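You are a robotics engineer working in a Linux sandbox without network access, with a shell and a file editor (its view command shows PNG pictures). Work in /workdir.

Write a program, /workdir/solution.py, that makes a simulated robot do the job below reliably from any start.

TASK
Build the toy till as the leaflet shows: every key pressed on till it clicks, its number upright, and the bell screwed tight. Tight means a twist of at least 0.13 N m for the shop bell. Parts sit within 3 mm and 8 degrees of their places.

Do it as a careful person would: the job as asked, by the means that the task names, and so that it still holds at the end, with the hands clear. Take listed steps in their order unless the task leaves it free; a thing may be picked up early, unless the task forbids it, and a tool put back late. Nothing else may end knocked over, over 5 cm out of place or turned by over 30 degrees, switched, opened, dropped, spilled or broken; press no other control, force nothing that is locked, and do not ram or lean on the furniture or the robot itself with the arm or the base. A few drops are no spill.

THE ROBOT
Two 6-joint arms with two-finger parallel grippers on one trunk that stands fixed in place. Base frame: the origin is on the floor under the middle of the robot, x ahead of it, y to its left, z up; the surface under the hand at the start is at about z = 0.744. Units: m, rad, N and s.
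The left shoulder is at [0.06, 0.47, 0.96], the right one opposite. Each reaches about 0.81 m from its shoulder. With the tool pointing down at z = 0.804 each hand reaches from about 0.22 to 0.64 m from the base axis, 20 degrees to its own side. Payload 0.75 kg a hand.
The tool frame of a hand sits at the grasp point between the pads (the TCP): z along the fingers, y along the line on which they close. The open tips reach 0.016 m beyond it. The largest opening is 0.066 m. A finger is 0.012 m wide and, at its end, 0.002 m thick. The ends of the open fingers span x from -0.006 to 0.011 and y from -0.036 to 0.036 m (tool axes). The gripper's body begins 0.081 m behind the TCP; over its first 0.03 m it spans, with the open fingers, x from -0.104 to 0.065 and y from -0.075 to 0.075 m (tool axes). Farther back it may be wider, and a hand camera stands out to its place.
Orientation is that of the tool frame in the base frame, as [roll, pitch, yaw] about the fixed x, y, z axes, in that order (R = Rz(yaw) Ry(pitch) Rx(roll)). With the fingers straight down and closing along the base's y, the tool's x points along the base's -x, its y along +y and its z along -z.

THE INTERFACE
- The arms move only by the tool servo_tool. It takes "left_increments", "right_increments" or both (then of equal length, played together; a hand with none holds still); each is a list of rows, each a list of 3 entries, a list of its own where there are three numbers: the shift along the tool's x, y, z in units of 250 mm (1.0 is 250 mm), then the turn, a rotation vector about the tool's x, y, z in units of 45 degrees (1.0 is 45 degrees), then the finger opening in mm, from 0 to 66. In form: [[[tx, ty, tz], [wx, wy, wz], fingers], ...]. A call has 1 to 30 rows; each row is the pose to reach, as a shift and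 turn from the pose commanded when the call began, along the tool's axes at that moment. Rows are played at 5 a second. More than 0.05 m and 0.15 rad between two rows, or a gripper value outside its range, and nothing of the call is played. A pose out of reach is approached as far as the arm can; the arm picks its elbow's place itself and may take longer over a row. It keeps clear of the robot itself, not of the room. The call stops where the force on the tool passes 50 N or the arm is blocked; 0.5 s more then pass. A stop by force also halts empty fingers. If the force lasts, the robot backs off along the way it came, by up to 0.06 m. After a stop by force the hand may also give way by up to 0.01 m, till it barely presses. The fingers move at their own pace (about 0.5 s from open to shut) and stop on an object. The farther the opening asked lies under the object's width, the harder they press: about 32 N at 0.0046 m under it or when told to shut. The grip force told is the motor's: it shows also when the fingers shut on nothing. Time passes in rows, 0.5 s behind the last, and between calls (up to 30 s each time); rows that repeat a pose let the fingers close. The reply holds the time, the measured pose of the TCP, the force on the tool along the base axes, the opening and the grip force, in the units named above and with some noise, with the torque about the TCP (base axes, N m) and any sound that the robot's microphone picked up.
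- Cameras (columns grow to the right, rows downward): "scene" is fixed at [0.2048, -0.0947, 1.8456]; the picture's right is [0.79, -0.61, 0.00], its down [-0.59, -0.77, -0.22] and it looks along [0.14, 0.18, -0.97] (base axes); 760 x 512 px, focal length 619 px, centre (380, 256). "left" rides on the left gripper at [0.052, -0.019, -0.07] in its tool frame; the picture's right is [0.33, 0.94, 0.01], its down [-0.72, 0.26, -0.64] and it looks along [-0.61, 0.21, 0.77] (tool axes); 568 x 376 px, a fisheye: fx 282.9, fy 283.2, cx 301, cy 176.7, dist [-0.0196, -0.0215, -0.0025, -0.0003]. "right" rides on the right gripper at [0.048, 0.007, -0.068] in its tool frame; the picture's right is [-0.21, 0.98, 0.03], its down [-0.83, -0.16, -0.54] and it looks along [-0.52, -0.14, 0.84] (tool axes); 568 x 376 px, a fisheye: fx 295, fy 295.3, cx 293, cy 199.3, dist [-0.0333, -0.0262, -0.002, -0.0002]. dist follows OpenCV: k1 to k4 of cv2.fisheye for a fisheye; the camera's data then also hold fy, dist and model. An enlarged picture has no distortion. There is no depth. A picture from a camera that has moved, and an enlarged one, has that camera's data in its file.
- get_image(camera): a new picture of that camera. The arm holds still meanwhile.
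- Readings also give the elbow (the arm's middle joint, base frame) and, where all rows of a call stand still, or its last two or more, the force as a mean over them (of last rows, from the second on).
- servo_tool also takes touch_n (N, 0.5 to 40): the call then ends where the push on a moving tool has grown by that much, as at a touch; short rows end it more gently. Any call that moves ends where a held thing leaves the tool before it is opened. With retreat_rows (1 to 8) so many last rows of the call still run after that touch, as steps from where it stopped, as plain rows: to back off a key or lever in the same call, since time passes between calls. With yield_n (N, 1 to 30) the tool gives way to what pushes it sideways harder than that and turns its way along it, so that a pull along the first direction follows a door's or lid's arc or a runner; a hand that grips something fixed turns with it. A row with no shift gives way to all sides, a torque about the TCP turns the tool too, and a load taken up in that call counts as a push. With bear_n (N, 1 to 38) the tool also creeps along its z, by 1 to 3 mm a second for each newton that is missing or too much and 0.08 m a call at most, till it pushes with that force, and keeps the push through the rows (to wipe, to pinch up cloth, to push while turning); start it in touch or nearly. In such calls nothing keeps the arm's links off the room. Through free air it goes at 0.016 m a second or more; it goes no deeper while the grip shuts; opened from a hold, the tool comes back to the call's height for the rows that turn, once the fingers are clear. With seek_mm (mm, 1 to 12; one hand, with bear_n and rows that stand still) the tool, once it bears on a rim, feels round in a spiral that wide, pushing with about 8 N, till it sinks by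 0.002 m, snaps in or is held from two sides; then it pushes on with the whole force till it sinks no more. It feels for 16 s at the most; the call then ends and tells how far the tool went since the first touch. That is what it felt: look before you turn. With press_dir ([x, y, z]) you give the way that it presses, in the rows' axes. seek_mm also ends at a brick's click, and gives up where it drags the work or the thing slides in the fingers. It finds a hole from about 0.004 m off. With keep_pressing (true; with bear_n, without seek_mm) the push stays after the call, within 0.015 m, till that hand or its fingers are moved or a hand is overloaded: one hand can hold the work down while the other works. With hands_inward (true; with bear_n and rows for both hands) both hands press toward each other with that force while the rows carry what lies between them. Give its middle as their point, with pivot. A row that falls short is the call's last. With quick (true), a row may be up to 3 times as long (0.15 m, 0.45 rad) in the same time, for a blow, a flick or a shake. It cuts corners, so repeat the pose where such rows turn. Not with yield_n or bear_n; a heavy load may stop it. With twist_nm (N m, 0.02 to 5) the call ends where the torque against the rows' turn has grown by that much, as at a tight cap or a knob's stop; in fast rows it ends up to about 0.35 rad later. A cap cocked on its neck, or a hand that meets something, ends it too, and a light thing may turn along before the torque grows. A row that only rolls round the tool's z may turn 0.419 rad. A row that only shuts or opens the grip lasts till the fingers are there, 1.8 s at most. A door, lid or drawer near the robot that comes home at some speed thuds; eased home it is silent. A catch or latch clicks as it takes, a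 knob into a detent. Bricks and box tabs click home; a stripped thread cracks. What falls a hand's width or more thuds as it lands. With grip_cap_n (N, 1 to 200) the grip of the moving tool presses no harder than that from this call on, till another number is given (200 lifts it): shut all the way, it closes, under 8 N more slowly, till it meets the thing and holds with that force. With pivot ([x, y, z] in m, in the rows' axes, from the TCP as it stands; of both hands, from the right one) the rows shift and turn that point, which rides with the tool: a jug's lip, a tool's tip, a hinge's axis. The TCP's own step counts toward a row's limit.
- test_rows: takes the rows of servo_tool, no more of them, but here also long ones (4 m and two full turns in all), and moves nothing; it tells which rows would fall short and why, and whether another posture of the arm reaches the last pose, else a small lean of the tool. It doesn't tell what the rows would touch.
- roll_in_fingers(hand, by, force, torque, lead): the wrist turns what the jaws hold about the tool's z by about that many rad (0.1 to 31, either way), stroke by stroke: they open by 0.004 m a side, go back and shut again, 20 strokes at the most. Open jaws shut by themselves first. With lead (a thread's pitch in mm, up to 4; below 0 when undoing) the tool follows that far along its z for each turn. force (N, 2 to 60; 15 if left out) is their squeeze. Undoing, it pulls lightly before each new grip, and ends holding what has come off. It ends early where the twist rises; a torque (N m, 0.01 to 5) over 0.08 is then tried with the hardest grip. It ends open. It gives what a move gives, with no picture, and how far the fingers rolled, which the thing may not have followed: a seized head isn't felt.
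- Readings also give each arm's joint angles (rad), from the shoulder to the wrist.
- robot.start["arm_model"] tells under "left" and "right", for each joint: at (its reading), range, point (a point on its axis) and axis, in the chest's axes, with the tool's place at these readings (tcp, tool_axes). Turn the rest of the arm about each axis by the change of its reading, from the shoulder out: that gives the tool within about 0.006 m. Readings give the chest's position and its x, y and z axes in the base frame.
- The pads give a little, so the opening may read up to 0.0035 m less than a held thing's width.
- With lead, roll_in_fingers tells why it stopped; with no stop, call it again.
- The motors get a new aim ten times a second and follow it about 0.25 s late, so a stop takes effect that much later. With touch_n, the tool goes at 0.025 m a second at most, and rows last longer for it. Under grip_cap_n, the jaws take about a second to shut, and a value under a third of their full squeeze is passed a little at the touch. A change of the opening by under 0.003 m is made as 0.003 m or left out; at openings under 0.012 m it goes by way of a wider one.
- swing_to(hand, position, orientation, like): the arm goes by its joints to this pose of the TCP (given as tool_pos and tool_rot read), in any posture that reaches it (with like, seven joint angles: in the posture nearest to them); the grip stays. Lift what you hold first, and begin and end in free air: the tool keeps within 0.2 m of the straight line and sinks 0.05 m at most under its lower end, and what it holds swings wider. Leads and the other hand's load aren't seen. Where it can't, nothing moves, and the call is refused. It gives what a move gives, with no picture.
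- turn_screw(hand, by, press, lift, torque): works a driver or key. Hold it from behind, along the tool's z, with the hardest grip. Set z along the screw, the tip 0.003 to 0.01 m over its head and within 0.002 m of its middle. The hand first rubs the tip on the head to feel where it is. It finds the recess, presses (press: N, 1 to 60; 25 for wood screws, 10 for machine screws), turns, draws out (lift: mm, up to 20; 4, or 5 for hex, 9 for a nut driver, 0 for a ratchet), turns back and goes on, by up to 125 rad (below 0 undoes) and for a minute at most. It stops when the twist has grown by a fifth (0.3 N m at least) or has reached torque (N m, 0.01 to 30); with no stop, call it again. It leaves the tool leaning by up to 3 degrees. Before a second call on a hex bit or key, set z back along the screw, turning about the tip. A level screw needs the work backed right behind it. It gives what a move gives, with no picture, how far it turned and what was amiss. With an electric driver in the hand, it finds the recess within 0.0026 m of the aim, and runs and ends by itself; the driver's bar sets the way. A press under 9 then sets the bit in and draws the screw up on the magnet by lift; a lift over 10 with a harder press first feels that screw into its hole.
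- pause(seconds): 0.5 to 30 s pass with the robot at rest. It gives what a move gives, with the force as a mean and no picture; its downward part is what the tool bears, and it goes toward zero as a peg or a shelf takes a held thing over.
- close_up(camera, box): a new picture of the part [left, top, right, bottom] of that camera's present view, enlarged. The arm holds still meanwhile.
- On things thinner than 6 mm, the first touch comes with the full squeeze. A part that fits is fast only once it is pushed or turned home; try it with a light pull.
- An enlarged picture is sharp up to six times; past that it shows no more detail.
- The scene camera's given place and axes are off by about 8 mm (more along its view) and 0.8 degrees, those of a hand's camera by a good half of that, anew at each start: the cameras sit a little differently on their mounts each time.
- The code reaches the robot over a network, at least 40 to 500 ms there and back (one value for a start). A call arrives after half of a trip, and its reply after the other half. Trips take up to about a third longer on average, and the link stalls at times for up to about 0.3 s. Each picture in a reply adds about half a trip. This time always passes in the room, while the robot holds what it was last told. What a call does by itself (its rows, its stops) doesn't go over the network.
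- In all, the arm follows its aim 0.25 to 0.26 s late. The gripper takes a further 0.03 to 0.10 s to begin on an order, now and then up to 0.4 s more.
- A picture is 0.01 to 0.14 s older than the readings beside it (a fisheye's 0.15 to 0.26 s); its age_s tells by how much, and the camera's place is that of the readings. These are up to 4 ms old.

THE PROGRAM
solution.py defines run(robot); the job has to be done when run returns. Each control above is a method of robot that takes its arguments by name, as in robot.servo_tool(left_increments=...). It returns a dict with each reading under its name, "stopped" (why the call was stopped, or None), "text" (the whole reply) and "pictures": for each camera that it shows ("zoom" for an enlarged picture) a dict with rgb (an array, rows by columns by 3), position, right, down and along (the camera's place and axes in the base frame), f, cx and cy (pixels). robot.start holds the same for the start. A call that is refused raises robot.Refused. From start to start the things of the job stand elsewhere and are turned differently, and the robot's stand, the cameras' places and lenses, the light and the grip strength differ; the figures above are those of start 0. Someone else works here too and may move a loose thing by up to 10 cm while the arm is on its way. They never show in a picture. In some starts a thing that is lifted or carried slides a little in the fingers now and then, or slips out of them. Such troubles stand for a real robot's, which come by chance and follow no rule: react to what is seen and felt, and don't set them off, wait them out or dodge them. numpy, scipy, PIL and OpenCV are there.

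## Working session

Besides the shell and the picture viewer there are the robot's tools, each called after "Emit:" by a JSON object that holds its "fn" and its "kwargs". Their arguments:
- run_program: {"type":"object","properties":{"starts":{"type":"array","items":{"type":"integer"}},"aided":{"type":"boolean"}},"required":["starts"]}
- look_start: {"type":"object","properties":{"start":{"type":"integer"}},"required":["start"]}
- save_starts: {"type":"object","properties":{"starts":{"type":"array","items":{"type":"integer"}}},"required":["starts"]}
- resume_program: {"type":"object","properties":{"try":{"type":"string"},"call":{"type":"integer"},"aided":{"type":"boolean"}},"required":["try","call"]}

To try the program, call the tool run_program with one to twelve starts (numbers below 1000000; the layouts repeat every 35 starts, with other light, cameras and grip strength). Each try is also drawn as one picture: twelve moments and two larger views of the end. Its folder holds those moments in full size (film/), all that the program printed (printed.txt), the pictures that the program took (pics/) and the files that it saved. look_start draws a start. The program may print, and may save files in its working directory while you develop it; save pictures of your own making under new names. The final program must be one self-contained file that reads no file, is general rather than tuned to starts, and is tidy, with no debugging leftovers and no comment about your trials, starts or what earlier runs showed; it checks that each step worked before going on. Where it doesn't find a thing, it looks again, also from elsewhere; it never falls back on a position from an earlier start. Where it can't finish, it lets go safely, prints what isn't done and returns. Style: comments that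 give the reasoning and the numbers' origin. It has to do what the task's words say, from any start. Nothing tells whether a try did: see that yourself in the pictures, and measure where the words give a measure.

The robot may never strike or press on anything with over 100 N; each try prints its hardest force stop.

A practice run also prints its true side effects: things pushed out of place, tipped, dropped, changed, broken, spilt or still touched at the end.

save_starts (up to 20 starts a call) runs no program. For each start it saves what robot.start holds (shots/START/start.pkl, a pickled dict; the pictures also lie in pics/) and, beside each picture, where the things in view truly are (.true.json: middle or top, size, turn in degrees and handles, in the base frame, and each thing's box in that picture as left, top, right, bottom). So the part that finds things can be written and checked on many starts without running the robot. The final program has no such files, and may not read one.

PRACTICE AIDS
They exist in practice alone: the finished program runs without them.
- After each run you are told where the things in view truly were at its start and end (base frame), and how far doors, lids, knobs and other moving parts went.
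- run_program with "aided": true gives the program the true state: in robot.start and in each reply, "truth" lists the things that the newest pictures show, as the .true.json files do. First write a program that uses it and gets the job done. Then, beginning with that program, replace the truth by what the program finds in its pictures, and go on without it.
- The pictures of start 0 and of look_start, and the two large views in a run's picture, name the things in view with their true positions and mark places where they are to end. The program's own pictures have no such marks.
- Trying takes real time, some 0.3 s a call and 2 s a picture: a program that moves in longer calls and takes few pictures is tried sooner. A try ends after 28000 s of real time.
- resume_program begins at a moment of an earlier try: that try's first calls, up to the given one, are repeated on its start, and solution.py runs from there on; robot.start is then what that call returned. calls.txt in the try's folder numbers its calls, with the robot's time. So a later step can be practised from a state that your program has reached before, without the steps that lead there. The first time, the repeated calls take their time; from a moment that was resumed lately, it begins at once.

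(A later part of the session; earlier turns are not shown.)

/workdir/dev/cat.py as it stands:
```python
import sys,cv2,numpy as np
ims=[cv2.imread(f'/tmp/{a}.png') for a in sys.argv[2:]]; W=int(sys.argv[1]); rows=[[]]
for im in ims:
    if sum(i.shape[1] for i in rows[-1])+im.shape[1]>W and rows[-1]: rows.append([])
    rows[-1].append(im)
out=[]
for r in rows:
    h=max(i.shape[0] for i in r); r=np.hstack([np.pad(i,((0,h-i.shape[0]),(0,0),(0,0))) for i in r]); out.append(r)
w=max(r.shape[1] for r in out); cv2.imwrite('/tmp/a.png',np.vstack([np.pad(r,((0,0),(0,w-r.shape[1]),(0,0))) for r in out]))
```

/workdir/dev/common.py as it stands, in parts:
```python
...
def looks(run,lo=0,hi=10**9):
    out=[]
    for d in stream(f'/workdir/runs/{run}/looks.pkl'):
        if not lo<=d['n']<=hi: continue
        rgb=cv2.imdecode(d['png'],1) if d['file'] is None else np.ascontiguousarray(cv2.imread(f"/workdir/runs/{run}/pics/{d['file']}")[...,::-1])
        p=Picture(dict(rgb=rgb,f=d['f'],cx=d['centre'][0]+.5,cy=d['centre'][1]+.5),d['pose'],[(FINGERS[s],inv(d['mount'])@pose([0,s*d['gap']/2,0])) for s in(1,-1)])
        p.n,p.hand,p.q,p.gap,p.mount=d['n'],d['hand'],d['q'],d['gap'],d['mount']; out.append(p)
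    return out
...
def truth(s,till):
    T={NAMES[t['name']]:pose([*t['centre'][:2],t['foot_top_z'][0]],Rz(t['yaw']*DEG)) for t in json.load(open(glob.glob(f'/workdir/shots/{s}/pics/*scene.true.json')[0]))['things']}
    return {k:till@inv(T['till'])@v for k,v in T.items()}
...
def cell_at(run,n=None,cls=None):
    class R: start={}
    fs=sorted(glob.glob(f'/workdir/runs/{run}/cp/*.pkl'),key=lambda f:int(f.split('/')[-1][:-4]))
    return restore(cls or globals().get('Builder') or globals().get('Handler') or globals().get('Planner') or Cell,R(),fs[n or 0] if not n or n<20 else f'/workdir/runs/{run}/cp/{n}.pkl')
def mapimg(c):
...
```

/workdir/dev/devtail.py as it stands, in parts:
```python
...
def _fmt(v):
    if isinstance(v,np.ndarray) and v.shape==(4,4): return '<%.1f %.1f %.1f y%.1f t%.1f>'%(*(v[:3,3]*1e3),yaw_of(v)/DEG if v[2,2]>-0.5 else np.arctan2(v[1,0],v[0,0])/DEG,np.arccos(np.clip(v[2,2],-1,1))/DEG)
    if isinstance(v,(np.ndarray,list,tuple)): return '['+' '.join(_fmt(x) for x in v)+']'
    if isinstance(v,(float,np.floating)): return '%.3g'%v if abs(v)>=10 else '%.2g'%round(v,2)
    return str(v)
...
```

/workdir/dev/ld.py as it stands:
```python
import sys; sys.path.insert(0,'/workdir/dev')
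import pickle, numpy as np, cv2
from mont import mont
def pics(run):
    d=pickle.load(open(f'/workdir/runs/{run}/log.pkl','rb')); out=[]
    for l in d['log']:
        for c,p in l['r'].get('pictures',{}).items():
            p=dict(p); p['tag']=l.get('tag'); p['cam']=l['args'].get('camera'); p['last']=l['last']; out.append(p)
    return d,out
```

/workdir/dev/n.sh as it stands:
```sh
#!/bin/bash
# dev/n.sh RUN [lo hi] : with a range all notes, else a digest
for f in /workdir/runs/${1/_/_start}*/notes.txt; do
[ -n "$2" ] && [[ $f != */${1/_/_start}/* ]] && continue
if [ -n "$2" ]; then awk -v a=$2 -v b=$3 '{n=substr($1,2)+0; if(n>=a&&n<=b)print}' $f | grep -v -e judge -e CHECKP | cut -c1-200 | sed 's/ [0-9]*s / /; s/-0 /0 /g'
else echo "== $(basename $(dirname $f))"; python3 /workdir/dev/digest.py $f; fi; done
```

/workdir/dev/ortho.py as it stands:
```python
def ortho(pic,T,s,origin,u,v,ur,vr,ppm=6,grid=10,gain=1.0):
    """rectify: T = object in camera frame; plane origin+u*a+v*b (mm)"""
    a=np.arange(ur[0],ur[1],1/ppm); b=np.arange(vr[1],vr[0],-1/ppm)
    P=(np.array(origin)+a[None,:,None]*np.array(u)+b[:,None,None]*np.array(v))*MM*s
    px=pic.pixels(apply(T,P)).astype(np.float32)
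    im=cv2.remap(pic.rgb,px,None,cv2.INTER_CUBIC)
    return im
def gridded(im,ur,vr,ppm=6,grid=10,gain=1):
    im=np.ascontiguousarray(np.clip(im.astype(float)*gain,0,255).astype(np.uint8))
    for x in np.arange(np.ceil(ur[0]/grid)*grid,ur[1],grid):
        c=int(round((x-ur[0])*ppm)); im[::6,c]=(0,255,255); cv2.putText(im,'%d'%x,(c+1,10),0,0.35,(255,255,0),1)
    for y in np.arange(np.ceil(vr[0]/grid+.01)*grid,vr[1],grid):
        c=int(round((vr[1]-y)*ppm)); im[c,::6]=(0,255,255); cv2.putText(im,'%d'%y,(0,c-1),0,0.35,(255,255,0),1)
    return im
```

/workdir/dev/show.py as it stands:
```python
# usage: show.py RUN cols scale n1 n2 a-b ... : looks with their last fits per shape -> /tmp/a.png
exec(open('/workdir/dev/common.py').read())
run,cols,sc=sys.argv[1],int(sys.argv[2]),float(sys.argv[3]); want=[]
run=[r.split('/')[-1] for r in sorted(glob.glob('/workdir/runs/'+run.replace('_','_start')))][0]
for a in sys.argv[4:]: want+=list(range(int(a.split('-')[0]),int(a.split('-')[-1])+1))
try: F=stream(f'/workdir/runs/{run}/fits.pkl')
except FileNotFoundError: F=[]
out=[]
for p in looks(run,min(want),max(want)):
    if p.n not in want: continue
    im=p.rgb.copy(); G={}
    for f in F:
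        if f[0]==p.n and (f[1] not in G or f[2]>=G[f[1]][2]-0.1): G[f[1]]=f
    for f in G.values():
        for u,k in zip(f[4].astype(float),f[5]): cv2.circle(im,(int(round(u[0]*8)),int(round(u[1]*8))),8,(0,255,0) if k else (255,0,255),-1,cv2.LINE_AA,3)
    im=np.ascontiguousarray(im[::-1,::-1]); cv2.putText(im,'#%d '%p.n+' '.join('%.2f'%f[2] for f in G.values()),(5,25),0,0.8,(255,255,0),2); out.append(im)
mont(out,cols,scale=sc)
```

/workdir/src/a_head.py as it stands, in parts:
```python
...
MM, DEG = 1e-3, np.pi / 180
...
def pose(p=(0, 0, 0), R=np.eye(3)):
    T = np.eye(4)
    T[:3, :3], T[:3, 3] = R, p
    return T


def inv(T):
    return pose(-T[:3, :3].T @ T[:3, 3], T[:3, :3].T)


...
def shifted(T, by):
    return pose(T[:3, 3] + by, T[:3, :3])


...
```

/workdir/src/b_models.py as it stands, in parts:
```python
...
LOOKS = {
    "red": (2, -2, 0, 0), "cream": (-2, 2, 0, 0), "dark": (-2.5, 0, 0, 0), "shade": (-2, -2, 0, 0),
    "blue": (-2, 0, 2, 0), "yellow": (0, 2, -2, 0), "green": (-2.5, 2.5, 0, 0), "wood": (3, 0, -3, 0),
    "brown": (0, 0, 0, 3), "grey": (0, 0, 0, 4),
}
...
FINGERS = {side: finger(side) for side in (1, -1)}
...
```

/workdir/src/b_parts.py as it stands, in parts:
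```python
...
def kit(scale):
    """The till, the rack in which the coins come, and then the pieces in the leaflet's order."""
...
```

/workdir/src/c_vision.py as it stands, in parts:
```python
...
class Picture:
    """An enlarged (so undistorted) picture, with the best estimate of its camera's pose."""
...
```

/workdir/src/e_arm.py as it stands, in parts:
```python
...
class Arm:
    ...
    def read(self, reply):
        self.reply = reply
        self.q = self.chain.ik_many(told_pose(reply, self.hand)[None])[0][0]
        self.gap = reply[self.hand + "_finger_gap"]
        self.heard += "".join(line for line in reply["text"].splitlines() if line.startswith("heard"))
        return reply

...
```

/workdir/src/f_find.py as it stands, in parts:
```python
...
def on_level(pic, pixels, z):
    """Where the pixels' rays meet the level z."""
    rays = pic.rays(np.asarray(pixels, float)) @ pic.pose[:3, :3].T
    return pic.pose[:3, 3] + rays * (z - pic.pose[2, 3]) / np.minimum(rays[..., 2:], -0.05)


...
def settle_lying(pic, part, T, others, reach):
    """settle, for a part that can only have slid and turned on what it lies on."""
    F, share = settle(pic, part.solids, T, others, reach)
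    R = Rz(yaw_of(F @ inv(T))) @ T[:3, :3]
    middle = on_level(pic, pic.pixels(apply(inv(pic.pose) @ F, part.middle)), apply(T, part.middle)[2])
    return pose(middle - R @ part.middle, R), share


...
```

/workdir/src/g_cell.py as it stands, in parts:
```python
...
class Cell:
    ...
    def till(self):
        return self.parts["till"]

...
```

View /tmp/a.png

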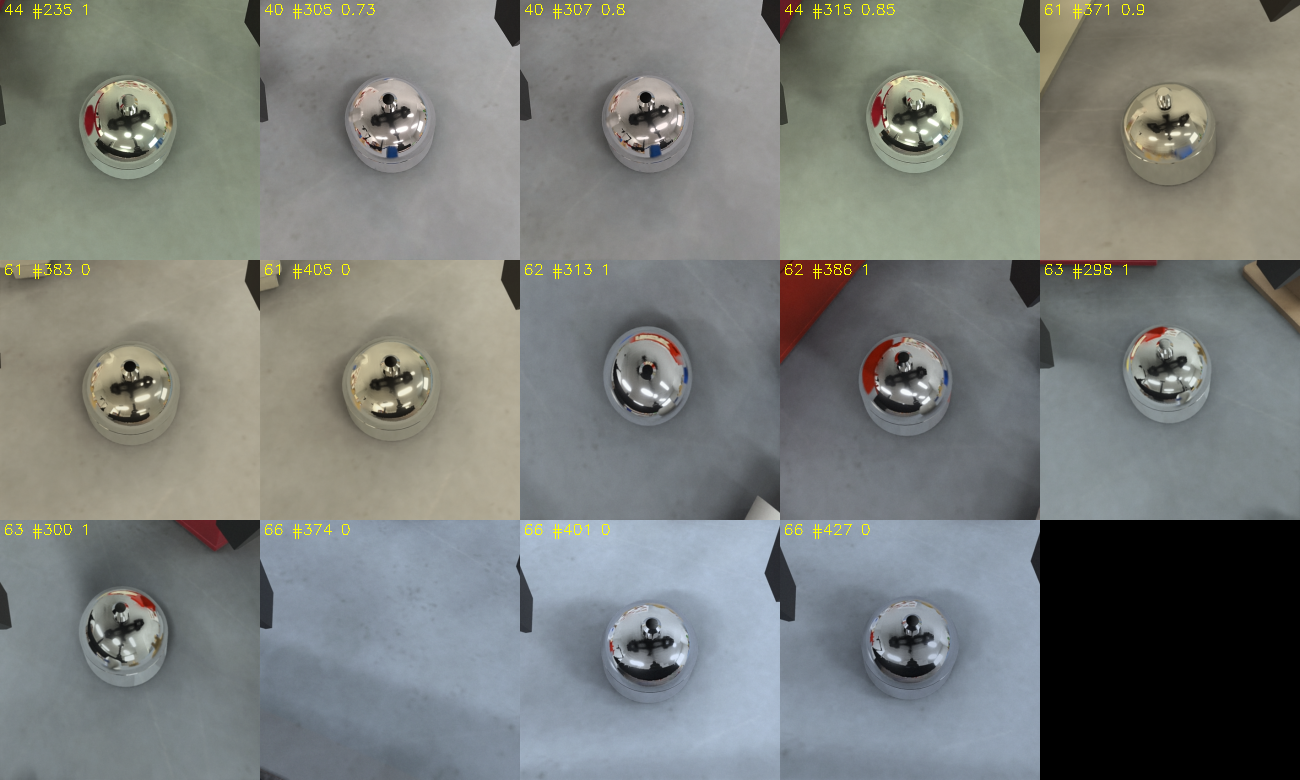

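```bash
cd /workdir && export OMP_NUM_THREADS=1; cat > /tmp/b2.py <<'E'
exec(open('/workdir/dev/common.py').read())
data=[]
for run in sorted(glob.glob('/workdir/runs/02[157]_*')):
    r=run.split('/')[-1]; N=open(run+'/notes.txt').read().split('\n')
    L=[l for l in N if 'see_again bell' in l][:6]+[l for l in N if 'identify' in l and ' bell ' in l and float(l.split()[-1])>0][:4]
    if not L: continue
    c=cell_at(r)
    ns=[int(l.split()[0][1:]) for l in L]
    P={p.n:p for n in ns for p in looks(r,n,n)}
    for l,n in zip(L,ns):
        p=P[n]; data.append((r[-2:],n,'A' if 'see_again' in l else 'I',dict(rgb=p.rgb,f=p.f,cx=p.centre[0]+.5,cy=p.centre[1]+.5),p.pose,p.mount,p.gap,c.table,c.scale))
pickle.dump(data,open('/workdir/dev/bells.pkl','wb')); print(len(data))
E
python3 /tmp/b2.py
cat > /tmp/b3.py <<'E'
exec(open('/workdir/dev/common.py').read())
data=pickle.load(open('/workdir/dev/bells.pkl','rb')); rng=np.random.default_rng(0)
for r,n,kind,d,P,mount,gap,table,scale in data:
    pic=Picture(d,P,[(FINGERS[s],inv(mount)@pose([0,s*gap/2,0])) for s in(1,-1)]); bell=kit(scale)['bell']; row=f'{r} {n} {kind}'
    mid=on_level(pic,pic.size/2,table+0.014); T0=pose([*mid[:2],table+0.007*scale])
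    for w in (4,10,16,24):
        LOOKS['grey']=(0,0,0,w)
        R=[settle_lying(pic,bell,shifted(T0,np.r_[dx,dy,0]*MM),pic.fingers,8*MM) for dx,dy in((0,0),(3,3),(-3,3),(0,-4))]
        xy=np.array([(T-T0)[:2,3] for T,s in R])*1e3
        row+=' | %5.1f %5.1f ±%.1f %.2f'%(*np.median(xy,0),np.ptp(xy,axis=0).max(),min(s for T,s in R))
    print(row)
E
python3 /tmp/b3.py
```

```text
44
44 235 A |   3.7   2.3 ±0.0 1.00 |   3.7   2.3 ±0.0 1.00 |   3.7   2.3 ±0.0 1.00 |   3.6   2.3 ±0.0 1.00
10 160 I |   3.7  -3.9 ±7.7 0.35 |   0.2  -3.9 ±0.1 0.92 |   0.2  -3.9 ±6.3 0.72 |   0.3  -3.5 ±7.5 0.75
10 170 I |   7.5   1.3 ±0.0 0.96 |   7.5   1.3 ±0.0 0.97 |   7.5   1.3 ±0.0 0.99 |   7.5   1.3 ±0.0 0.99
30 164 I |   3.3   4.8 ±0.0 1.00 |   3.3   4.8 ±0.0 1.00 |   3.3   4.8 ±0.0 1.00 |   3.3   4.8 ±2.1 0.92
40 305 A |   5.7  -0.3 ±0.0 0.86 |   5.7  -0.3 ±0.0 0.93 |   5.7  -0.3 ±0.0 0.98 |   5.7  -0.3 ±0.0 0.98
40 307 A |   6.1  -0.5 ±0.0 0.91 |   6.0  -0.5 ±0.0 0.95 |   6.1  -0.5 ±0.0 0.97 |   6.1  -0.5 ±0.0 0.98
40 138 I |  -9.4  -0.7 ±10.5 0.13 |  -9.6  -0.5 ±11.5 0.24 |  -9.6  -0.1 ±11.4 0.41 |  -9.6   0.0 ±11.3 0.63
44 315 A |   6.4   1.5 ±0.0 1.00 |   6.4   1.5 ±0.0 1.00 |   6.3   1.5 ±0.0 1.00 |   6.3   1.5 ±0.0 1.00
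44 145 I |   5.3  -2.9 ±8.9 0.36 |   5.1  -6.5 ±8.8 0.48 |   5.1  -6.5 ±6.4 0.75 |   5.1  -6.5 ±7.6 0.77
44 150 I |  -3.0   2.7 ±0.0 1.00 |  -3.0   2.7 ±0.0 1.00 |  -3.0   2.7 ±0.0 1.00 |  -3.0   2.7 ±0.0 1.00
50 128 I |   5.3  -5.6 ±0.0 1.00 |   5.3  -5.5 ±0.0 1.00 |   5.3  -5.5 ±0.0 1.00 |   3.6  -2.7 ±3.8 0.81
57 171 I |  -1.2   4.8 ±3.7 0.43 |  -0.3   4.8 ±4.1 0.78 |  -1.2   4.8 ±4.3 0.82 |  -1.3   4.8 ±1.6 0.80
57 196 I |  -8.0  12.7 ±2.6 0.48 |  -7.9  12.7 ±12.7 0.49 |  -7.9  12.7 ±12.6 0.70 |   4.6   1.4 ±12.6 0.75
60 177 I |  -8.0  -7.0 ±4.1 0.46 |  -3.7  -4.6 ±0.4 0.52 |  -4.0  -5.2 ±2.4 0.55 |  -3.6  -4.9 ±1.5 0.60
60 184 I |   6.3  -0.1 ±0.0 1.00 |   6.3  -0.1 ±0.0 1.00 |   6.3  -0.1 ±0.0 1.00 |   6.3  -0.1 ±0.0 1.00
61 371 A |   4.9   1.5 ±0.0 0.94 |   4.9   1.5 ±0.0 0.97 |   4.9   1.5 ±0.0 1.00 |   4.9   1.5 ±0.0 1.00
61 383 A |   2.0   1.0 ±1.1 0.40 |   2.1  -0.9 ±0.0 1.00 |   2.1  -0.9 ±0.0 1.00 |   2.1  -0.9 ±0.0 1.00
61 405 A |   5.1   0.4 ±0.8 0.47 |   3.4  -2.1 ±0.0 0.97 |   3.4  -2.1 ±0.0 0.99 |   3.4  -2.1 ±0.0 0.99
61 426 A |   5.3   0.4 ±2.0 0.51 |   3.3  -2.0 ±0.0 0.99 |   3.3  -2.0 ±0.0 1.00 |   3.3  -2.0 ±0.0 1.00
61 448 A |   6.0   1.3 ±2.0 0.45 |   3.4  -1.2 ±0.0 0.99 |   3.4  -1.2 ±0.0 1.00 |   3.5  -1.2 ±0.0 1.00
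61 453 A |   5.6   0.4 ±1.3 0.47 |   3.1  -2.1 ±0.0 0.99 |   3.1  -2.1 ±0.0 1.00 |   3.1  -2.1 ±0.0 0.99
61 159 I |  10.1   7.2 ±0.1 0.92 |  10.1   7.3 ±0.0 0.98 |  10.1   7.3 ±0.9 0.98 |   9.2   6.4 ±0.1 0.97
61 386 I |  -2.3  -2.6 ±0.0 0.82 |  -2.4  -2.6 ±0.0 0.98 |   2.7  -0.5 ±0.3 0.84 |   0.5  -0.8 ±5.4 0.80
61 391 I |   7.2  12.7 ±0.0 0.80 |   7.0  12.4 ±0.6 0.96 |   7.2  12.7 ±0.0 0.99 |   7.1  12.3 ±0.8 1.00
61 396 I |   4.6 -15.7 ±4.8 0.43 |   0.8 -17.1 ±2.5 0.62 |   2.1 -15.5 ±1.8 0.66 |   2.0 -13.5 ±2.2 0.63
62 313 A |   3.8   3.8 ±0.0 1.00 |   3.8   3.8 ±0.0 1.00 |   3.8   3.8 ±0.0 1.00 |   3.8   3.8 ±0.0 1.00
62 386 A |   4.1   4.2 ±0.0 1.00 |   4.1   4.2 ±0.0 1.00 |   4.1   4.2 ±0.0 1.00 |   4.1   4.2 ±0.0 1.00
62 144 I |  -6.1  -5.3 ±10.8 0.25 |  -7.0   2.3 ±1.6 0.67 |  -6.9   2.3 ±6.8 0.73 |  -4.1  -2.9 ±1.2 0.81
63 298 A |   9.9   2.8 ±0.0 0.99 |  10.0   2.8 ±0.0 1.00 |  10.0   2.8 ±0.0 1.00 |  10.0   2.8 ±0.0 1.00
63 300 A |   2.3   9.1 ±0.0 1.00 |   2.3   9.1 ±0.0 1.00 |   2.3   9.1 ±0.0 1.00 |   2.3   9.1 ±0.0 1.00
63 129 I |   1.7  -6.4 ±10.4 0.24 |   4.7  -4.4 ±10.2 0.53 |   5.4  -3.8 ±10.6 0.63 |   5.9  -2.8 ±16.2 0.69
64 158 I |   9.4  -4.9 ±0.0 0.88 |   9.4  -4.9 ±0.0 0.96 |   9.4  -4.9 ±1.1 0.97 |   9.3  -4.7 ±4.3 0.61
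65 176 I |   3.7   6.0 ±0.0 1.00 |   3.7   6.0 ±0.0 1.00 |   3.7   6.0 ±0.0 1.00 |   3.7   6.0 ±0.0 1.00
66 374 A |  -0.0   0.9 ±12.7 0.00 |   9.7   5.0 ±20.5 0.10 |   8.7   4.5 ±15.0 0.46 |   8.3   4.1 ±16.0 0.66
66 401 A |   4.8   1.0 ±4.2 0.46 |   2.6  -0.3 ±0.0 0.97 |   2.6  -0.3 ±0.1 0.97 |   2.6  -0.2 ±0.8 0.95
66 427 A |   3.4  -0.1 ±0.5 0.64 |   3.9   0.1 ±0.0 0.96 |   4.0   0.1 ±0.0 0.99 |   4.0   0.1 ±0.5 0.97
66 453 A |   3.1  -0.7 ±0.5 0.71 |   3.6  -0.6 ±0.2 0.93 |   3.8  -0.6 ±0.1 0.98 |   3.1  -0.7 ±0.1 0.95
66 475 A |   4.0  -1.6 ±0.1 0.62 |   4.0  -1.6 ±0.0 0.92 |   4.1  -1.6 ±0.1 0.98 |   3.3  -1.7 ±0.3 0.95
66 498 A |   3.9  -1.8 ±0.3 0.60 |   4.0  -1.8 ±0.1 0.95 |   3.9  -1.8 ±0.3 0.96 |   3.4  -2.0 ±0.1 0.96
66 192 I |   5.9   1.0 ±0.0 0.87 |   5.9   1.0 ±0.0 0.98 |   5.9   1.0 ±0.0 0.99 |   5.9   1.0 ±2.5 0.75
66 398 I |   7.4 -13.7 ±0.0 0.85 |   7.3 -13.8 ±0.8 0.92 |   6.5 -10.1 ±5.8 0.78 |   5.4  -8.8 ±5.2 0.72
66 406 I |   8.0  -5.5 ±0.0 0.70 |   8.0  -5.5 ±0.0 0.87 |   7.1  -0.3 ±0.1 0.74 |   7.1  -0.3 ±0.1 0.81
66 407 I |   0.6  -2.2 ±0.0 0.69 |   0.5  -2.2 ±0.1 0.84 |  -0.1   2.4 ±4.9 0.78 |  -0.1   2.6 ±4.9 0.76
67 236 I |  -4.2  -5.3 ±0.2 0.74 |  -4.1  -5.1 ±0.3 0.75 |  -4.3  -5.2 ±0.2 0.74 |  -4.1  -5.1 ±0.2 0.85
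```

```bash
cd /workdir && export OMP_NUM_THREADS=1; cat dev/forces.py; python3 dev/forces.py 028_start63 0 1000 2>/dev/null | cut -c1-220 | head -40 || true; grep -v -e judge runs/028_start63/notes.txt | cut -c1-330 | head -30; for s in 60 61 62 63 64 65 66 67; do grep -h -e "calibrated" runs/027_start$s/notes.txt | cut -c1-80; grep -h till_move runs/027_start$s/notes.txt | sed -n 2p | cut -c1-220; done
```

```text
# usage: forces.py RUN lo hi : per call pose, gap, force
exec(open('/workdir/dev/common.py').read())
run=sys.argv[1].replace('_','_start'); lo,hi=int(sys.argv[2]),int(sys.argv[3])
for n,name,k,r in stream(f'/workdir/runs/{run}/calls.pkl'):
    if lo<=n<=hi and name not in('close_up',):
        h=k.get('hand') or ('left' if 'left_increments' in k else 'right'); T=told_pose(r,h); rows=k.get(h+'_increments')
        print(n,name[:5],h[0],'%.0fs'%r['t'],_fmt(T),'cmd',(T[:3,:3]@rows[-1][0]*250 if rows else ''),'F',np.array(r[h+'_contact_force']),'T',np.round(r[h+'_wrist_torque'],2).tolist(),'gap %.1f'%(r[h+'_finger_gap']*1e3))
#328 0s till_move [[1.4 <25.8 -6.1 68.1 y-90.0 t157.5> <400.0 20.0 731.3 y180.0 t0.0>] [inf <25.8 -7.4 67.9 y90.0 t180.0> <400.0 20.0 731.3 y180.0 t0.0>]]
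#331 474s see_till 0.98 [-0.53 0.16 -0.07 -2 -0.21 -1.7]
#335 482s go [0 0 20] [-3.8 2.9 1.2] [0.82 -32.1 4.6 2.6 -5.9 4] [3.3 -2.7 -8.1]
#336 485s go [0 0 20] [-3.8 2.9 1.2] [0.82 -32.1 4.6 2.6 -5.9 4] [2.6 -2.9 -9.2]
#338 490s go [0 0 40] [-8 6.3 3.6] [0.63 -53 -9.4 6.9 -1.7 7.9] [15.6 -14.7 -14.6]
#339 492s go [0 0 40] [-8 6.3 3.6] [0.63 -53 -9.4 6.9 -1.7 7.9] [14.5 -15.6 -13]
#341 497s go [0 0 60] [-9.8 8.2 9.7] [0.38 -70.9 -18.6 6.5 3.6 9.8] [14.3 -14.8 -17.6]
#342 500s go [0 0 60] [-9.8 8.2 9.7] [0.38 -70.9 -18.6 6.5 3.6 9.8] [14.7 -14.7 -17.2]
#344 505s go [0 0 80] [-10.5 9.2 20.5] [0.3 -83.1 -24 6.1 3.7 10.4] [17.9 -20.2 -19.8]
#345 508s go [0 0 80] [-10.5 9.2 20.5] [0.3 -83.1 -24 6.1 3.7 10.4] [18.4 -19.1 -19.4]
#347 511s till 0.98 <521.1 96.1 751.6 y-83.6 t3.7>
#348 513s   REPLY servo_tool [stopped in row 3 (left hand): the force on the tool passed its limit at 50 N (the readings are from after the stop); the commanded pose is now the measured one]
#348 513s go [-27.1 -12.8 80] [-17.5 7.4 13.3] [-41.6 -142 68.1 29.5 -29.7 -47.4] [-10.8 11.5 -5.3]
#349 516s go [-27.1 -12.8 80] [-17.2 7.6 13.2] [-42.1 -143 70 29.4 -30.8 -46.2] [-11.6 11.3 -4.7]
#351 520s   REPLY servo_tool [stopped in row 5 (left hand): the force on the tool passed its limit at 50 N (the readings are from after the stop); the commanded pose is now the measured one]
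#351 520s go [-54.2 -25.7 80] [-39 2.1 1.3] [-52.7 -160 55.8 14 -16.7 -33.8] [-12 12.9 0]
#352 523s go [-54.2 -25.7 80] [-39 2 1.2] [-52.8 -161 57.8 15.1 -18 -34.6] [-12 12.8 0.3]
#354 528s   REPLY servo_tool [stopped in row 6 (left hand): the force on the tool passed its limit at 50 N (the readings are from after the stop); the commanded pose is now the measured one]
#354 528s go [-90.4 -42.8 80] [-75.7 -18.1 1.7] [-47.5 -155 42.5 10.1 -5.5 -29.2] [-9.6 11.5 -1.3]
#355 531s go [-90.4 -42.8 80] [-75.8 -18.1 1.5] [-47.4 -155 41.8 10 -4.9 -28.9] [-10.7 13.1 0.5]
#357 536s go [-127 -60 80.1] [-127 -56.5 54.8] [-7.7 -35.8 -12.4 15.5 20.3 -14.4] [8.7 -14.8 -8.1]
#358 538s go [-127 -60 80.1] [-127 -56.5 54.8] [-7.7 -35.8 -12.4 15.5 20.3 -14.4] [8.6 -14.9 -9.2]
#360 541s till 0.98 <408.2 24.8 783.2 y-84.7 t2.8>
#361 544s go [-127 -60 60.1] [-126 -58.3 48.1] [-7.2 -16 -5.9 16 13.8 -19.6] [4.2 -6.5 -4.5]
#362 547s go [-127 -60 60.1] [-126 -58.3 48.1] [-7.2 -16 -5.9 16 13.8 -19.6] [3.9 -7.3 -6]
#364 552s go [-127 -60 40.1] [-125 -59.5 38.7] [-7.5 -4.2 6.6 15.3 -0.08 -15.1] [1.5 -1.4 -3.1]
#365 555s go [-127 -60 40.1] [-125 -59.5 38.7] [-7.5 -4.2 6.6 15.3 -0.08 -15.1] [0.6 -0.5 -3.4]
#367 560s go [-127 -60 20.1] [-124 -60 20.2] [-8 -2.1 7.7 16.8 0.87 -18.3] [0.6 -0.8 -2.6]
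#368 562s go [-127 -60 20.1] [-124 -60.1 20.1] [-7.9 -2.6 8.3 16.8 0.72 -18.3] [0.1 -0.3 -2.8]
#370 567s go [-127 -60 0.06] [-119 -63.7 17] [-8.7 23.4 9.8 -0.13 6.5 -18] [1.1 -1.8 9.1]
#59 72s calibrated 13 1.1 0.63 <530.0 9.2 740.2 y-74.2 t0.0> [[1.8 2.3 -3.2 -1.4
#309 379s till_move [[2.5 <-14.8 -23.7 72.3 y180.0 t157.5> <380.0 40.0 740.2 y180.0 t0.0>] [inf <27.8 -7.7 72.0 y90.0 t180.0> <380.0 40.0 740.2 y180.0 t0.0>]]
#51 55s calibrated 14 0.98 1.2 <539.4 -80.8 732.2 y-103.5 t0.0> [[3.4 -5 7.6 -8.
#296 299s till_move [[inf <25.4 -7.3 67.1 y90.0 t180.0> <400.0 -0.0 732.2 y-165.0 t0.0>] [1.7 <-9.7 -21.6 67.4 y0.0 t157.5> <400.0 -0.0 732.2 y-165.0 t0.0>]]
#57 67s calibrated 14 0.97 0.78 <484.6 -64.9 729.2 y-80.5 t0.0> [[-20.7 5.3 -0.1
#322 377s till_move [[3.8 <-19.8 -21.5 64.6 y0.0 t157.5> <360.0 20.0 729.2 y180.0 t0.0>] [1.4 <25.3 -7.3 66.9 y90.0 t180.0> <360.0 20.0 729.2 y180.0 t0.0>]]
#51 73s calibrated 14 0.99 0.63 <534.8 83.4 731.3 y-83.9 t0.0> [[-8.1 1.4 -0.38 
#328 469s till_move [[1.4 <25.8 -6.1 68.1 y-90.0 t157.5> <400.0 20.0 731.3 y180.0 t0.0>] [inf <25.8 -7.4 67.9 y90.0 t180.0> <400.0 20.0 731.3 y180.0 t0.0>]]
#52 65s calibrated 11 1.1 0.67 <562.1 -238.6 733.2 y-87.5 t0.0> [[16.4 1.8 0.75 
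#399 516s till_move [[inf <27.9 -7.7 72.0 y90.0 t180.0> <400.0 -60.0 733.2 y-165.0 t0.0>] [0.67 <27.9 -1.1 72.0 y-90.0 t180.0> <400.0 -60.0 733.2 y-165.0 t0.0>]]
#56 62s calibrated 13 0.95 0.76 <428.4 -45.8 748.4 y-117.7 t0.0> [[-7.3 2.1 1.4 
#273 293s till_move [[1.3 <24.8 -6.0 66.2 y-90.0 t157.5> <360.0 -0.0 748.4 y180.0 t0.0>] [0.64 <24.8 -7.2 66.0 y90.0 t180.0> <360.0 -0.0 748.4 y180.0 t0.0>]]
#63 78s calibrated 14 1.1 0.52 <446.3 -125.4 738.7 y152.1 t0.0> [[-23.7 0.27 1 4
#272 317s till_move [[4 <-1.0 -23.2 64.7 y180.0 t135.0> <380.0 -20.0 738.7 y-165.0 t0.0>] [0.47 <27.3 -7.6 70.9 y90.0 t180.0> <380.0 -20.0 738.7 y-165.0 t0.0>]]
#56 72s calibrated 13 1 0.97 <462.6 63.5 731.0 y-8.9 t0.0> [[-6.6 5.7 7.2 50.1 1
#355 440s till_move [[1.1 <27.0 2.4 68.9 y-90.0 t165.0> <360.0 60.0 731.0 y180.0 t0.0>] [inf <27.0 -7.6 70.2 y90.0 t180.0> <360.0 60.0 731.0 y180.0 t0.0>]]
```

```bash
cd /workdir && export OMP_NUM_THREADS=1; dev/n.sh 027_64 205 300 | cut -c1-170; cat > /tmp/m.py <<'E'
exec(open('/workdir/dev/common.py').read())
c=cell_at('027_start64'); cv2.imwrite('/tmp/1.png',cv2.resize(mapimg(c),None,fx=1.3,fy=1.3)[...,::-1])
T=truth(64%35,c.till.pose)
for k,p in c.parts.items(): print(k,_fmt(p.pose),round(p.score,2),end='; ')
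E
python3 /tmp/m.py; python3 dev/show.py 027_64 4 0.36 219-252; cp /tmp/a.png /tmp/2.png; python3 dev/cat.py 900 1 2
```

```text
#205 grip 5 21.6 22.5 33.1
#207 see_held 5 1 21.6 [-0.66 0.15 1.1 1.7 -0.27 1.6]
#210 see_held 5 0.98 21.6 [0.14 0.09 -0.49 3.7 0.28 1.2]
#213 plan drawer right 1.4 4.8 <582.5 -48.9 765.1 y11.5 t142.5> <484.0 -596.0 733.2 y90.0 t0.0>
#218 see_again drawer 0.52 [-3 0.98 0 0 0 4.2]
#223 steer 3 [-4.8 -2.3 -11.4]
#224 grip drawer 3.9 4.3 33
#226 see_held drawer 0.97 3.9 [3.2 0.78 2 -3 14.5 -7.2]
#230 see_held drawer 0.89 3.9 [-1.9 -0.42 3.6 -21.5 7.2 -14.3]
#233 plan 3 right 0.27 3.3 <406.5 -37.9 753.7 y-157.4 t180.0> <340.0 -212.0 741.2 y-60.0 t0.0>
#237 see_again 3 0.95 [-0.24 2.5 0 0 0 29.1]
#239 steer 0 [-0.88 3.2 1.1]
#240 grip 3 21.3 22.5 33.3
#242 see_held 3 0.92 21.3 [0.32 -0.1 -1.2 -3.3 0.11 -4.2]
#244 see_held 3 0.9 21.3 [0.1 0.19 -0.12 -0.55 -0.21 -4.9]
#247 plan 4 right 0.22 3.8 <437.7 -73.4 753.7 y-108.0 t180.0> <292.0 -204.0 741.2 y30.0 t0.0>
#249 see_again 4 0.96 [1.4 -0.84 0 0 0 -0.59]
#251 steer 0 [-1.1 1.3 0.65]
#252 grip 4 36.7 22.5 32.9
#252 TROUBLE the fingers shut to 36.7 mm on the key 4
#256 find_till_again 0.99 <562.0 -237.9 733.0 y-87.4 t0.6>
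#256 plan 4 right 0.23 3.8 <438.9 -72.3 753.7 y-108.0 t180.0> <292.0 -204.0 741.2 y30.0 t0.0>
#258 see_again 4 0.96 [-1.3 6.3 0 0 0 0.16]
#258 plan 4 right 0.21 3.8 <432.6 -71.6 753.7 y-108.0 t180.0> <292.0 -204.0 741.2 y30.0 t0.0>
#260 see_again 4 0.94 [0.25 -0.26 0 0 0 -6.6]
#265 steer 3 [-7.1 -5.5 -17.9]
#266 grip 4 0 22.5 24.6
#266 TROUBLE the fingers shut to 0.0 mm on the key 4
#270 find_till_again 1 <562.1 -237.9 733.1 y-87.4 t0.7>
#270 plan 4 right 0.21 3.8 <432.9 -71.4 753.7 y-108.4 t180.0> <292.0 -204.0 741.2 y30.0 t0.0>
#272 see_again 4 0 [0 0 0 0 0 0]
#275 identify [0.38 -0.06 0.75] 0.03 4 0.97
#275 find 4 0.97 <383.1 -59.8 741.2 y68.1 t0.0>
#275 plan 4 right 0.13 3.7 <384.3 -56.7 753.7 y-111.9 t180.0> <292.0 -204.0 741.2 y30.0 t0.0>
#277 see_again 4 0.96 [1.2 -0.18 0 0 0 -1.6]
#282 steer 3 [-0.72 -0.14 1.4]
#283 grip 4 21.3 22.5 33.1
#285 see_held 4 1 21.3 [0.19 -0.18 -0.71 -2.7 -0.28 4.4]
#287 see_held 4 1 21.3 [0 -0.04 0.03 -2.4 -0.18 -1.1]
#290 plan 0 right 0.08 3 <319.8 -104.6 753.2 y-133.5 t172.5> <300.0 -252.0 741.2 y90.0 t0.0>
#292 see_again 0 0.95 [0.23 0.42 0 0 0 5.5]
#295 steer 1 [0.6 -0.54 1.3]
#296 grip 0 21.6 22.5 33
#298 see_held 0 1 21.6 [0.21 -0.08 -1.9 -2.5 -0.26 13.9]
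#300 see_held 0 0.96 21.6 [0.05 0.08 -0.16 -0.39 -0.27 -4.1]
till <562.1 -238.6 733.2 y-87.5 t0.0> 1.0; rack <365.2 -493.7 733.2 y76.4 t0.0> 0.81; drawer <581.3 9.9 733.2 y-168.5 t0.0> 0.83; bell <788.9 -449.4 740.7 y-0.3 t0.0> 0.78; 7 <403.9 -215.4 741.2 y60.1 t0.0> 0.98; 8 <531.7 178.7 741.2 y-147.6 t0.0> 0.94; 9 <359.1 -163.1 741.2 y-19.6 t0.0> 0.97; 4 <436.7 -76.5 741.2 y72.0 t0.0> 0.97; 5 <422.2 61.7 741.2 y25.2 t0.0> 0.97; 6 <580.8 185.5 741.2 y-121.9 t0.0> 0.95; 1 <376.4 214.3 741.2 y118.6 t0.0> 0.89; 2 <426.5 -331.8 741.2 y-63.3 t0.0> 0.86; 3 <403.5 -39.1 741.2 y-67.4 t0.0> 0.92; 0 <316.4 -108.1 741.2 y46.5 t0.0> 0.97; total <336.8 115.4 741.2 y91.8 t0.0> 0.78; brown <365.5 -493.9 751.3 y76.1 t0.2> 0.81; silver <377.6 -443.7 753.5 y76.2 t0.3> 1.0; gold <353.8 -541.8 755.6 y75.8 t0.4> 0.95; roll <363.9 -273.6 750.1 y142.7 t0.0> 0.84; post <623.2 -601.9 768.5 y12.0 t0.0> 0.94; display <336.1 -362.4 754.6 y-152.0 t0.0> 1.0; 
```

View /tmp/a.png

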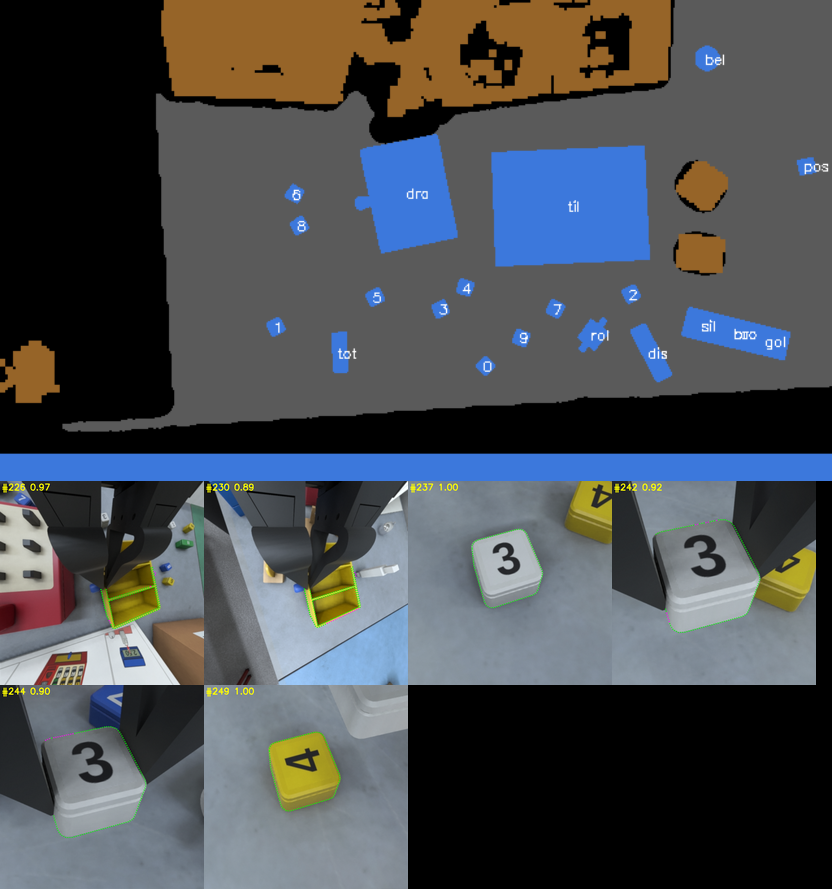

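```bash
cd /workdir && export OMP_NUM_THREADS=1; python3 dev/forces.py 027_64 240 252 | cut -c1-170; python3 dev/show.py 027_64 3 0.7 256 258 270
```

```text
240 servo r 260s <409.3 -38.0 754.4 y-158.0 t179.5> cmd [0. 0. 0.] F [-5.5 -7.2  2.4] T [-0.11, 0.05, -0.07] gap 21.3
241 servo r 262s <408.3 -39.9 793.1 y-158.1 t178.4> cmd [ 0.9  4.7 56.4] F [ 0.4  0.2 -3.4] T [0.1, -0.09, -0.04] gap 21.3
243 servo r 265s <343.5 -208.3 783.7 y-152.8 t179.6> cmd [ -51.7 -180.1  -21.6] F [ 4.3  5.1 -2.5] T [-0.13, 0.02, 0.02] gap 21.3
245 servo r 268s <344.1 -210.1 753.6 y-152.8 t179.7> cmd [ -4.7  -2.5 -39.5] F [1.7 0.1 6.9] T [-0.14, 0.18, 0.03] gap 21.3
246 servo r 270s <343.7 -211.0 753.6 y-152.7 t179.7> cmd [0. 0. 0.] F [-2.  -2.  -0.2] T [0.07, -0.07, 0.0] gap 32.2
247 servo r 272s <344.0 -211.4 803.9 y-152.8 t179.7> cmd [ 6.7  4.4 63.5] F [ 0.7 -0.5 -4.5] T [0.04, -0.09, 0.04] gap 32.2
248 servo r 275s <435.1 -71.9 804.3 y-110.5 t179.5> cmd [-27.2 160.8  -8.6] F [-9.2 -8.9  0.9] T [0.01, -0.07, -0.08] gap 66.1
250 servo r 276s <435.0 -71.8 804.3 y-109.9 t179.4> cmd [0. 0. 0.] F [-4.8 -6.1  1.1] T [-0.01, -0.06, -0.07] gap 45.9
251 servo r 278s <439.0 -72.8 754.8 y-110.1 t179.7> cmd [  8.2  -5.1 -49.6] F [-7.8 -8.1  2.3] T [-0.07, 0.13, 0.06] gap 45.9
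252 servo r 284s <439.9 -72.7 754.6 y-110.3 t179.9> cmd [0. 0. 0.] F [-6.4 -5.6  1.6] T [-0.07, -0.01, 0.04] gap 36.7
```

View /tmp/a.png

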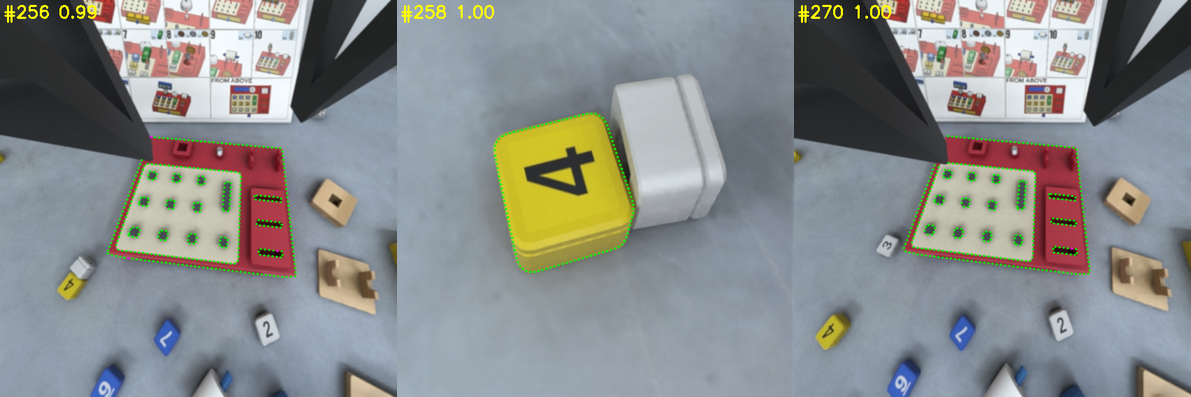

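```bash
cd /workdir && export OMP_NUM_THREADS=1; grep -n "before gold\|before roll\|before silver" runs/027_start62/notes.txt; n=$(grep "before gold" runs/027_start62/notes.txt | cut -d' ' -f1 | tr -d '#'); dev/n.sh 027_62 $n $((n+175)) | grep -v -e see_till -e steer | cut -c1-150
```

```text
537:#851 1172s CHECKPOINT before silver
557:#878 1211s CHECKPOINT before gold
643:#1010 1396s CHECKPOINT before roll
#878 proud silver 1 <0.1 0.2 0.4 y-1.6 t0.3>
#878 plan gold right 0.04 0.73 <373.1 -237.7 768.4 y-91.7 t179.6> None
#881 coin gold [0.08 0.03 -0.55] 1
#881 see_again gold 1 [-0.12 0.83 0.01 -4.6 -0.06 -4.4]
#884 grip gold 3.8 4.9 33.5
#886 see_held gold 0.98 3.8 [-0.23 0.02 0.08 -9.2 -0.02 -11.9]
#890 see_held gold 1 3.8 [-0.01 0.36 -0.07 7.9 -0.11 -16.7]
#894 slide_in gold 2 <-2.4 -3.4 11.5 y-0.3 t1.0>
#897 see_held gold 1 3.8 [0.13 0.08 -0.3 4.8 -0.09 1.7]
#903 slide_in gold 2 <-1.8 -4.2 12.2 y-0.4 t1.1>
#906 see_held gold 0.99 3.8 [0.1 0.08 -0.26 1.5 -0.07 -0.88]
#910 slide_in gold 2 <-2.5 -1.5 12.0 y-0.2 t8.2>
#913 see_held gold 0.99 3.8 [0.23 0.12 -0.43 0.43 -0.03 -4.3]
#918 slide_in gold 2 <0.8 -3.4 12.3 y0.1 t0.9>
#921 see_held gold 0.99 3.8 [0.44 0.33 -1.3 -1.5 0.05 -8.6]
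#925 slide_in gold 2 <-1.2 0.1 13.7 y-0.4 t0.0>
#928 see_held gold 1 3.8 [0.03 -0.08 -0.04 -1.4 0.04 5.6]
#932 slide_in gold 2 <-2.3 -4.6 14.1 y-0.2 t1.3>
#935 see_held gold 1 3.8 [-0.45 -0.2 1.1 3.4 -0.05 2.8]
#939 slide_in gold 2 <-4.2 -3.5 13.2 y-0.2 t1.4>
#942 see_held gold 0.99 3.8 [0.02 0.02 -0.05 1.5 -0.02 0.79]
#947 slide_in gold 2 <2.1 -2.4 12.6 y0.4 t7.7>
#948 TROUBLE the gold coin doesn't go into its seat
#950 see_held gold 1 3.8 [0.07 0.04 -0.12 0.31 0.02 -1.2]
#953 see_held gold 1 3.8 [-0.34 -0.06 0.39 1.9 -0.02 -0.55]
#958 find_till_again 0.89 <358.6 17.8 729.0 y179.8 t0.7>
#958 plan gold right 0.03 0.71 <285.6 -113.0 764.5 y-119.5 t179.7> None
#960 see_again gold 1 [-1.2 -0.89 -0.17 3.6 0.15 -27.1]
#963 grip gold 3.8 4.9 32.9
#965 see_held gold 0.98 3.8 [-0.79 0.25 1.5 5.6 0.04 -24.4]
#969 see_held gold 1 3.8 [0.58 0.44 -1.2 3.1 -0.01 -5.6]
#973 slide_in gold 2 <-0.7 -2.3 12.2 y-0.2 t15.5>
#976 see_held gold 1 3.8 [0.22 0.05 -0.26 -0.76 -0.04 -1.2]
#980 slide_in gold 2 <-2.0 -3.5 13.2 y-0.2 t8.1>
#983 see_held gold 0.98 3.8 [0.88 0.64 -2.6 -3.1 0.1 -18.4]
#987 slide_in gold 2 <-2.3 -1.5 14.7 y-0.3 t15.6>
#990 see_held gold 1 3.8 [-0.26 -0.33 0.91 2.3 -0.03 13.9]
#997 slide_in gold 2 <0.6 -4.7 14.0 y0.1 t8.0>
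#1000 see_held gold 0.99 3.8 [-0.39 -0.16 0.74 3.6 -0.02 5.4]
#1005 slide_in gold 2 <-0.2 1.4 2.3 y-0.2 t7.5>
#1010 proud gold 1 <0.1 0.6 -0.2 y-0.9 t0.3>
#1010 plan roll right 0.05 0.6 <311.3 -180.0 754.1 y180.0 t180.0> None
#1013 see_again roll 1 [0.79 -0.09 0 0 0 -2.6]
#1016 grip roll 29.6 30.8 33
#1018 see_held roll 0.92 29.6 [0.31 0.02 0.06 -0.32 1.1 -1.9]
#1022 see_held roll 1 29.6 [0.11 0.02 -0.23 -0.22 0.52 2.3]
#1028 slide_in roll 2 <0.2 0.5 -0.1 y-0.3 t0.1>
#1033 proud roll 1 <0.2 0.1 0.2 y-0.2 t0.4>
#1033 plan post right 0.07 0.71 <517.4 -565.3 775.1 y-150.6 t172.5> None
#1036 see_again post 0.94 [0.51 0.7 0 0 0 20.1]
#1039 grip post 20.4 21.4 33.1
#1041 see_held post 0.85 20.4 [0.78 -0.14 -2.6 -1.5 -3.3 -15.2]
#1045 see_held post 0.99 20.4 [0.11 -0.02 0.32 -0.55 -2.9 2.5]
#1048 slide_in post 2 <-0.7 0.5 -1.2 y179.9 t0.1>
#1049 slide_in post 10 <-1.0 -0.0 0.7 y-179.9 t0.0>
```

```bash
cd /workdir && export OMP_NUM_THREADS=1; dev/n.sh 027_62 862 903 | grep -e see_till -e steer -e slide| cut -c1-150; python3 dev/forces.py 027_62 887 903 | cut -c1-150; python3 dev/show.py 027_62 2 0.9 892 899
```

```text
#862 see_till 0.9 [0.38 0.8 0.06 2 -2.4 -0.84]
#865 see_till 0.91 [-0.06 -0.12 -0.27 -1.8 -0.2 -0.33]
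#865 steer 0 [0.57 -0.09 0.91]
#866 slide_in silver 2 <-0.6 -1.9 11.5 y-0.3 t7.8>
#868 see_till 0.91 [0.3 -0.33 0.59 -0.86 1.3 0.85]
#871 see_till 0.9 [-0.2 0.09 0.27 0.23 -1.5 -1]
#872 steer 1 [0.38 0.01 -0.06]
#873 slide_in silver 2 <0.4 0.9 -0.5 y-0.2 t7.5>
#877 see_till 0.93 [-0.25 -0.04 -0.36 1.5 2.5 -0.25]
#883 steer 0 [2.2 1.3 0.87]
#889 see_till 0.87 [-0.05 0.23 0.26 4.5 1.2 0.46]
#892 see_till 0.75 [-0.14 -0.44 0.1 -5.2 5.8 -0.75]
#893 steer 1 [-0.56 0.17 1.6]
#894 slide_in gold 2 <-2.4 -3.4 11.5 y-0.3 t1.0>
#896 see_till 0.86 [-0.2 -0.36 0.3 -2.1 5.4 -0.02]
#899 see_till 0.83 [-0.43 0.39 -0.16 -0.79 3.3 -0]
#902 steer 3 [-0.27 -0.59 0.12]
#903 slide_in gold 2 <-1.8 -4.2 12.2 y-0.4 t1.1>
887 servo r 1226s <328.6 -52.8 876.0 y-26.2 t176.4> cmd [-189.2   50.3   56.1] F [-5.1 -7.6 -0.1] T [0.08, -0.07, -0.02] gap 3.8
888 servo r 1228s <279.1 16.6 844.3 y1.1 t176.2> cmd [-79.5  34.4 -36.4] F [1.1 1.  2.2] T [-0.1, -0.05, -0.08] gap 3.8
891 servo r 1230s <280.1 17.0 825.1 y0.3 t175.8> cmd [  1.4   3.8 -15.2] F [-4.3 -9.6  1.5] T [-0.08, 0.05, 0.02] gap 3.8
893 servo r 1232s <279.3 16.7 822.3 y0.5 t175.8> cmd [-0.7 -0.6  8.7] F [ 5.1 11.8 -3. ] T [-0.06, 0.07, -0.03] gap 3.8
894 servo r 1236s <280.8 20.1 821.1 y0.0 t175.8> cmd [ -1.7  -3.2 -27.1] F [-2.7 -8.3 12.3] T [0.13, 0.09, 0.03] gap 3.8
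895 servo r 1238s <280.9 21.7 835.8 y-0.2 t175.9> cmd [ 7.   7.7 44. ] F [ 1.6  5.8 -2.6] T [-0.1, -0.04, -0.05] gap 3.8
898 servo r 1240s <277.7 18.2 826.1 y0.4 t175.4> cmd [ -7.5  -8.9 -28.1] F [0.2 0.1 2.1] T [0.01, -0.08, -0.04] gap 3.8
900 servo r 1242s <278.2 18.1 824.9 y0.4 t175.4> cmd [6.8 1.6 3.5] F [-4.7 -8.9  0.5] T [-0.1, -0.01, 0.05] gap 3.8
901 servo r 1243s <279.0 17.9 824.3 y0.5 t175.2> cmd [-3.7 -2.9 -4.5] F [0.9 1.2 1.9] T [-0.03, 0.06, 0.03] gap 3.8
902 servo r 1244s <278.6 17.3 823.0 y0.5 t175.2> cmd [-0.5 -0.6 -0.6] F [0.5 1.3 1.8] T [-0.06, 0.06, 0.06] gap 3.8
903 servo r 1248s <280.0 20.7 821.1 y-0.0 t175.4> cmd [  0.8  -0.1 -14.3] F [ 0.8  1.7 15.2] T [-0.27, 0.17, 0.03] gap 3.8
```

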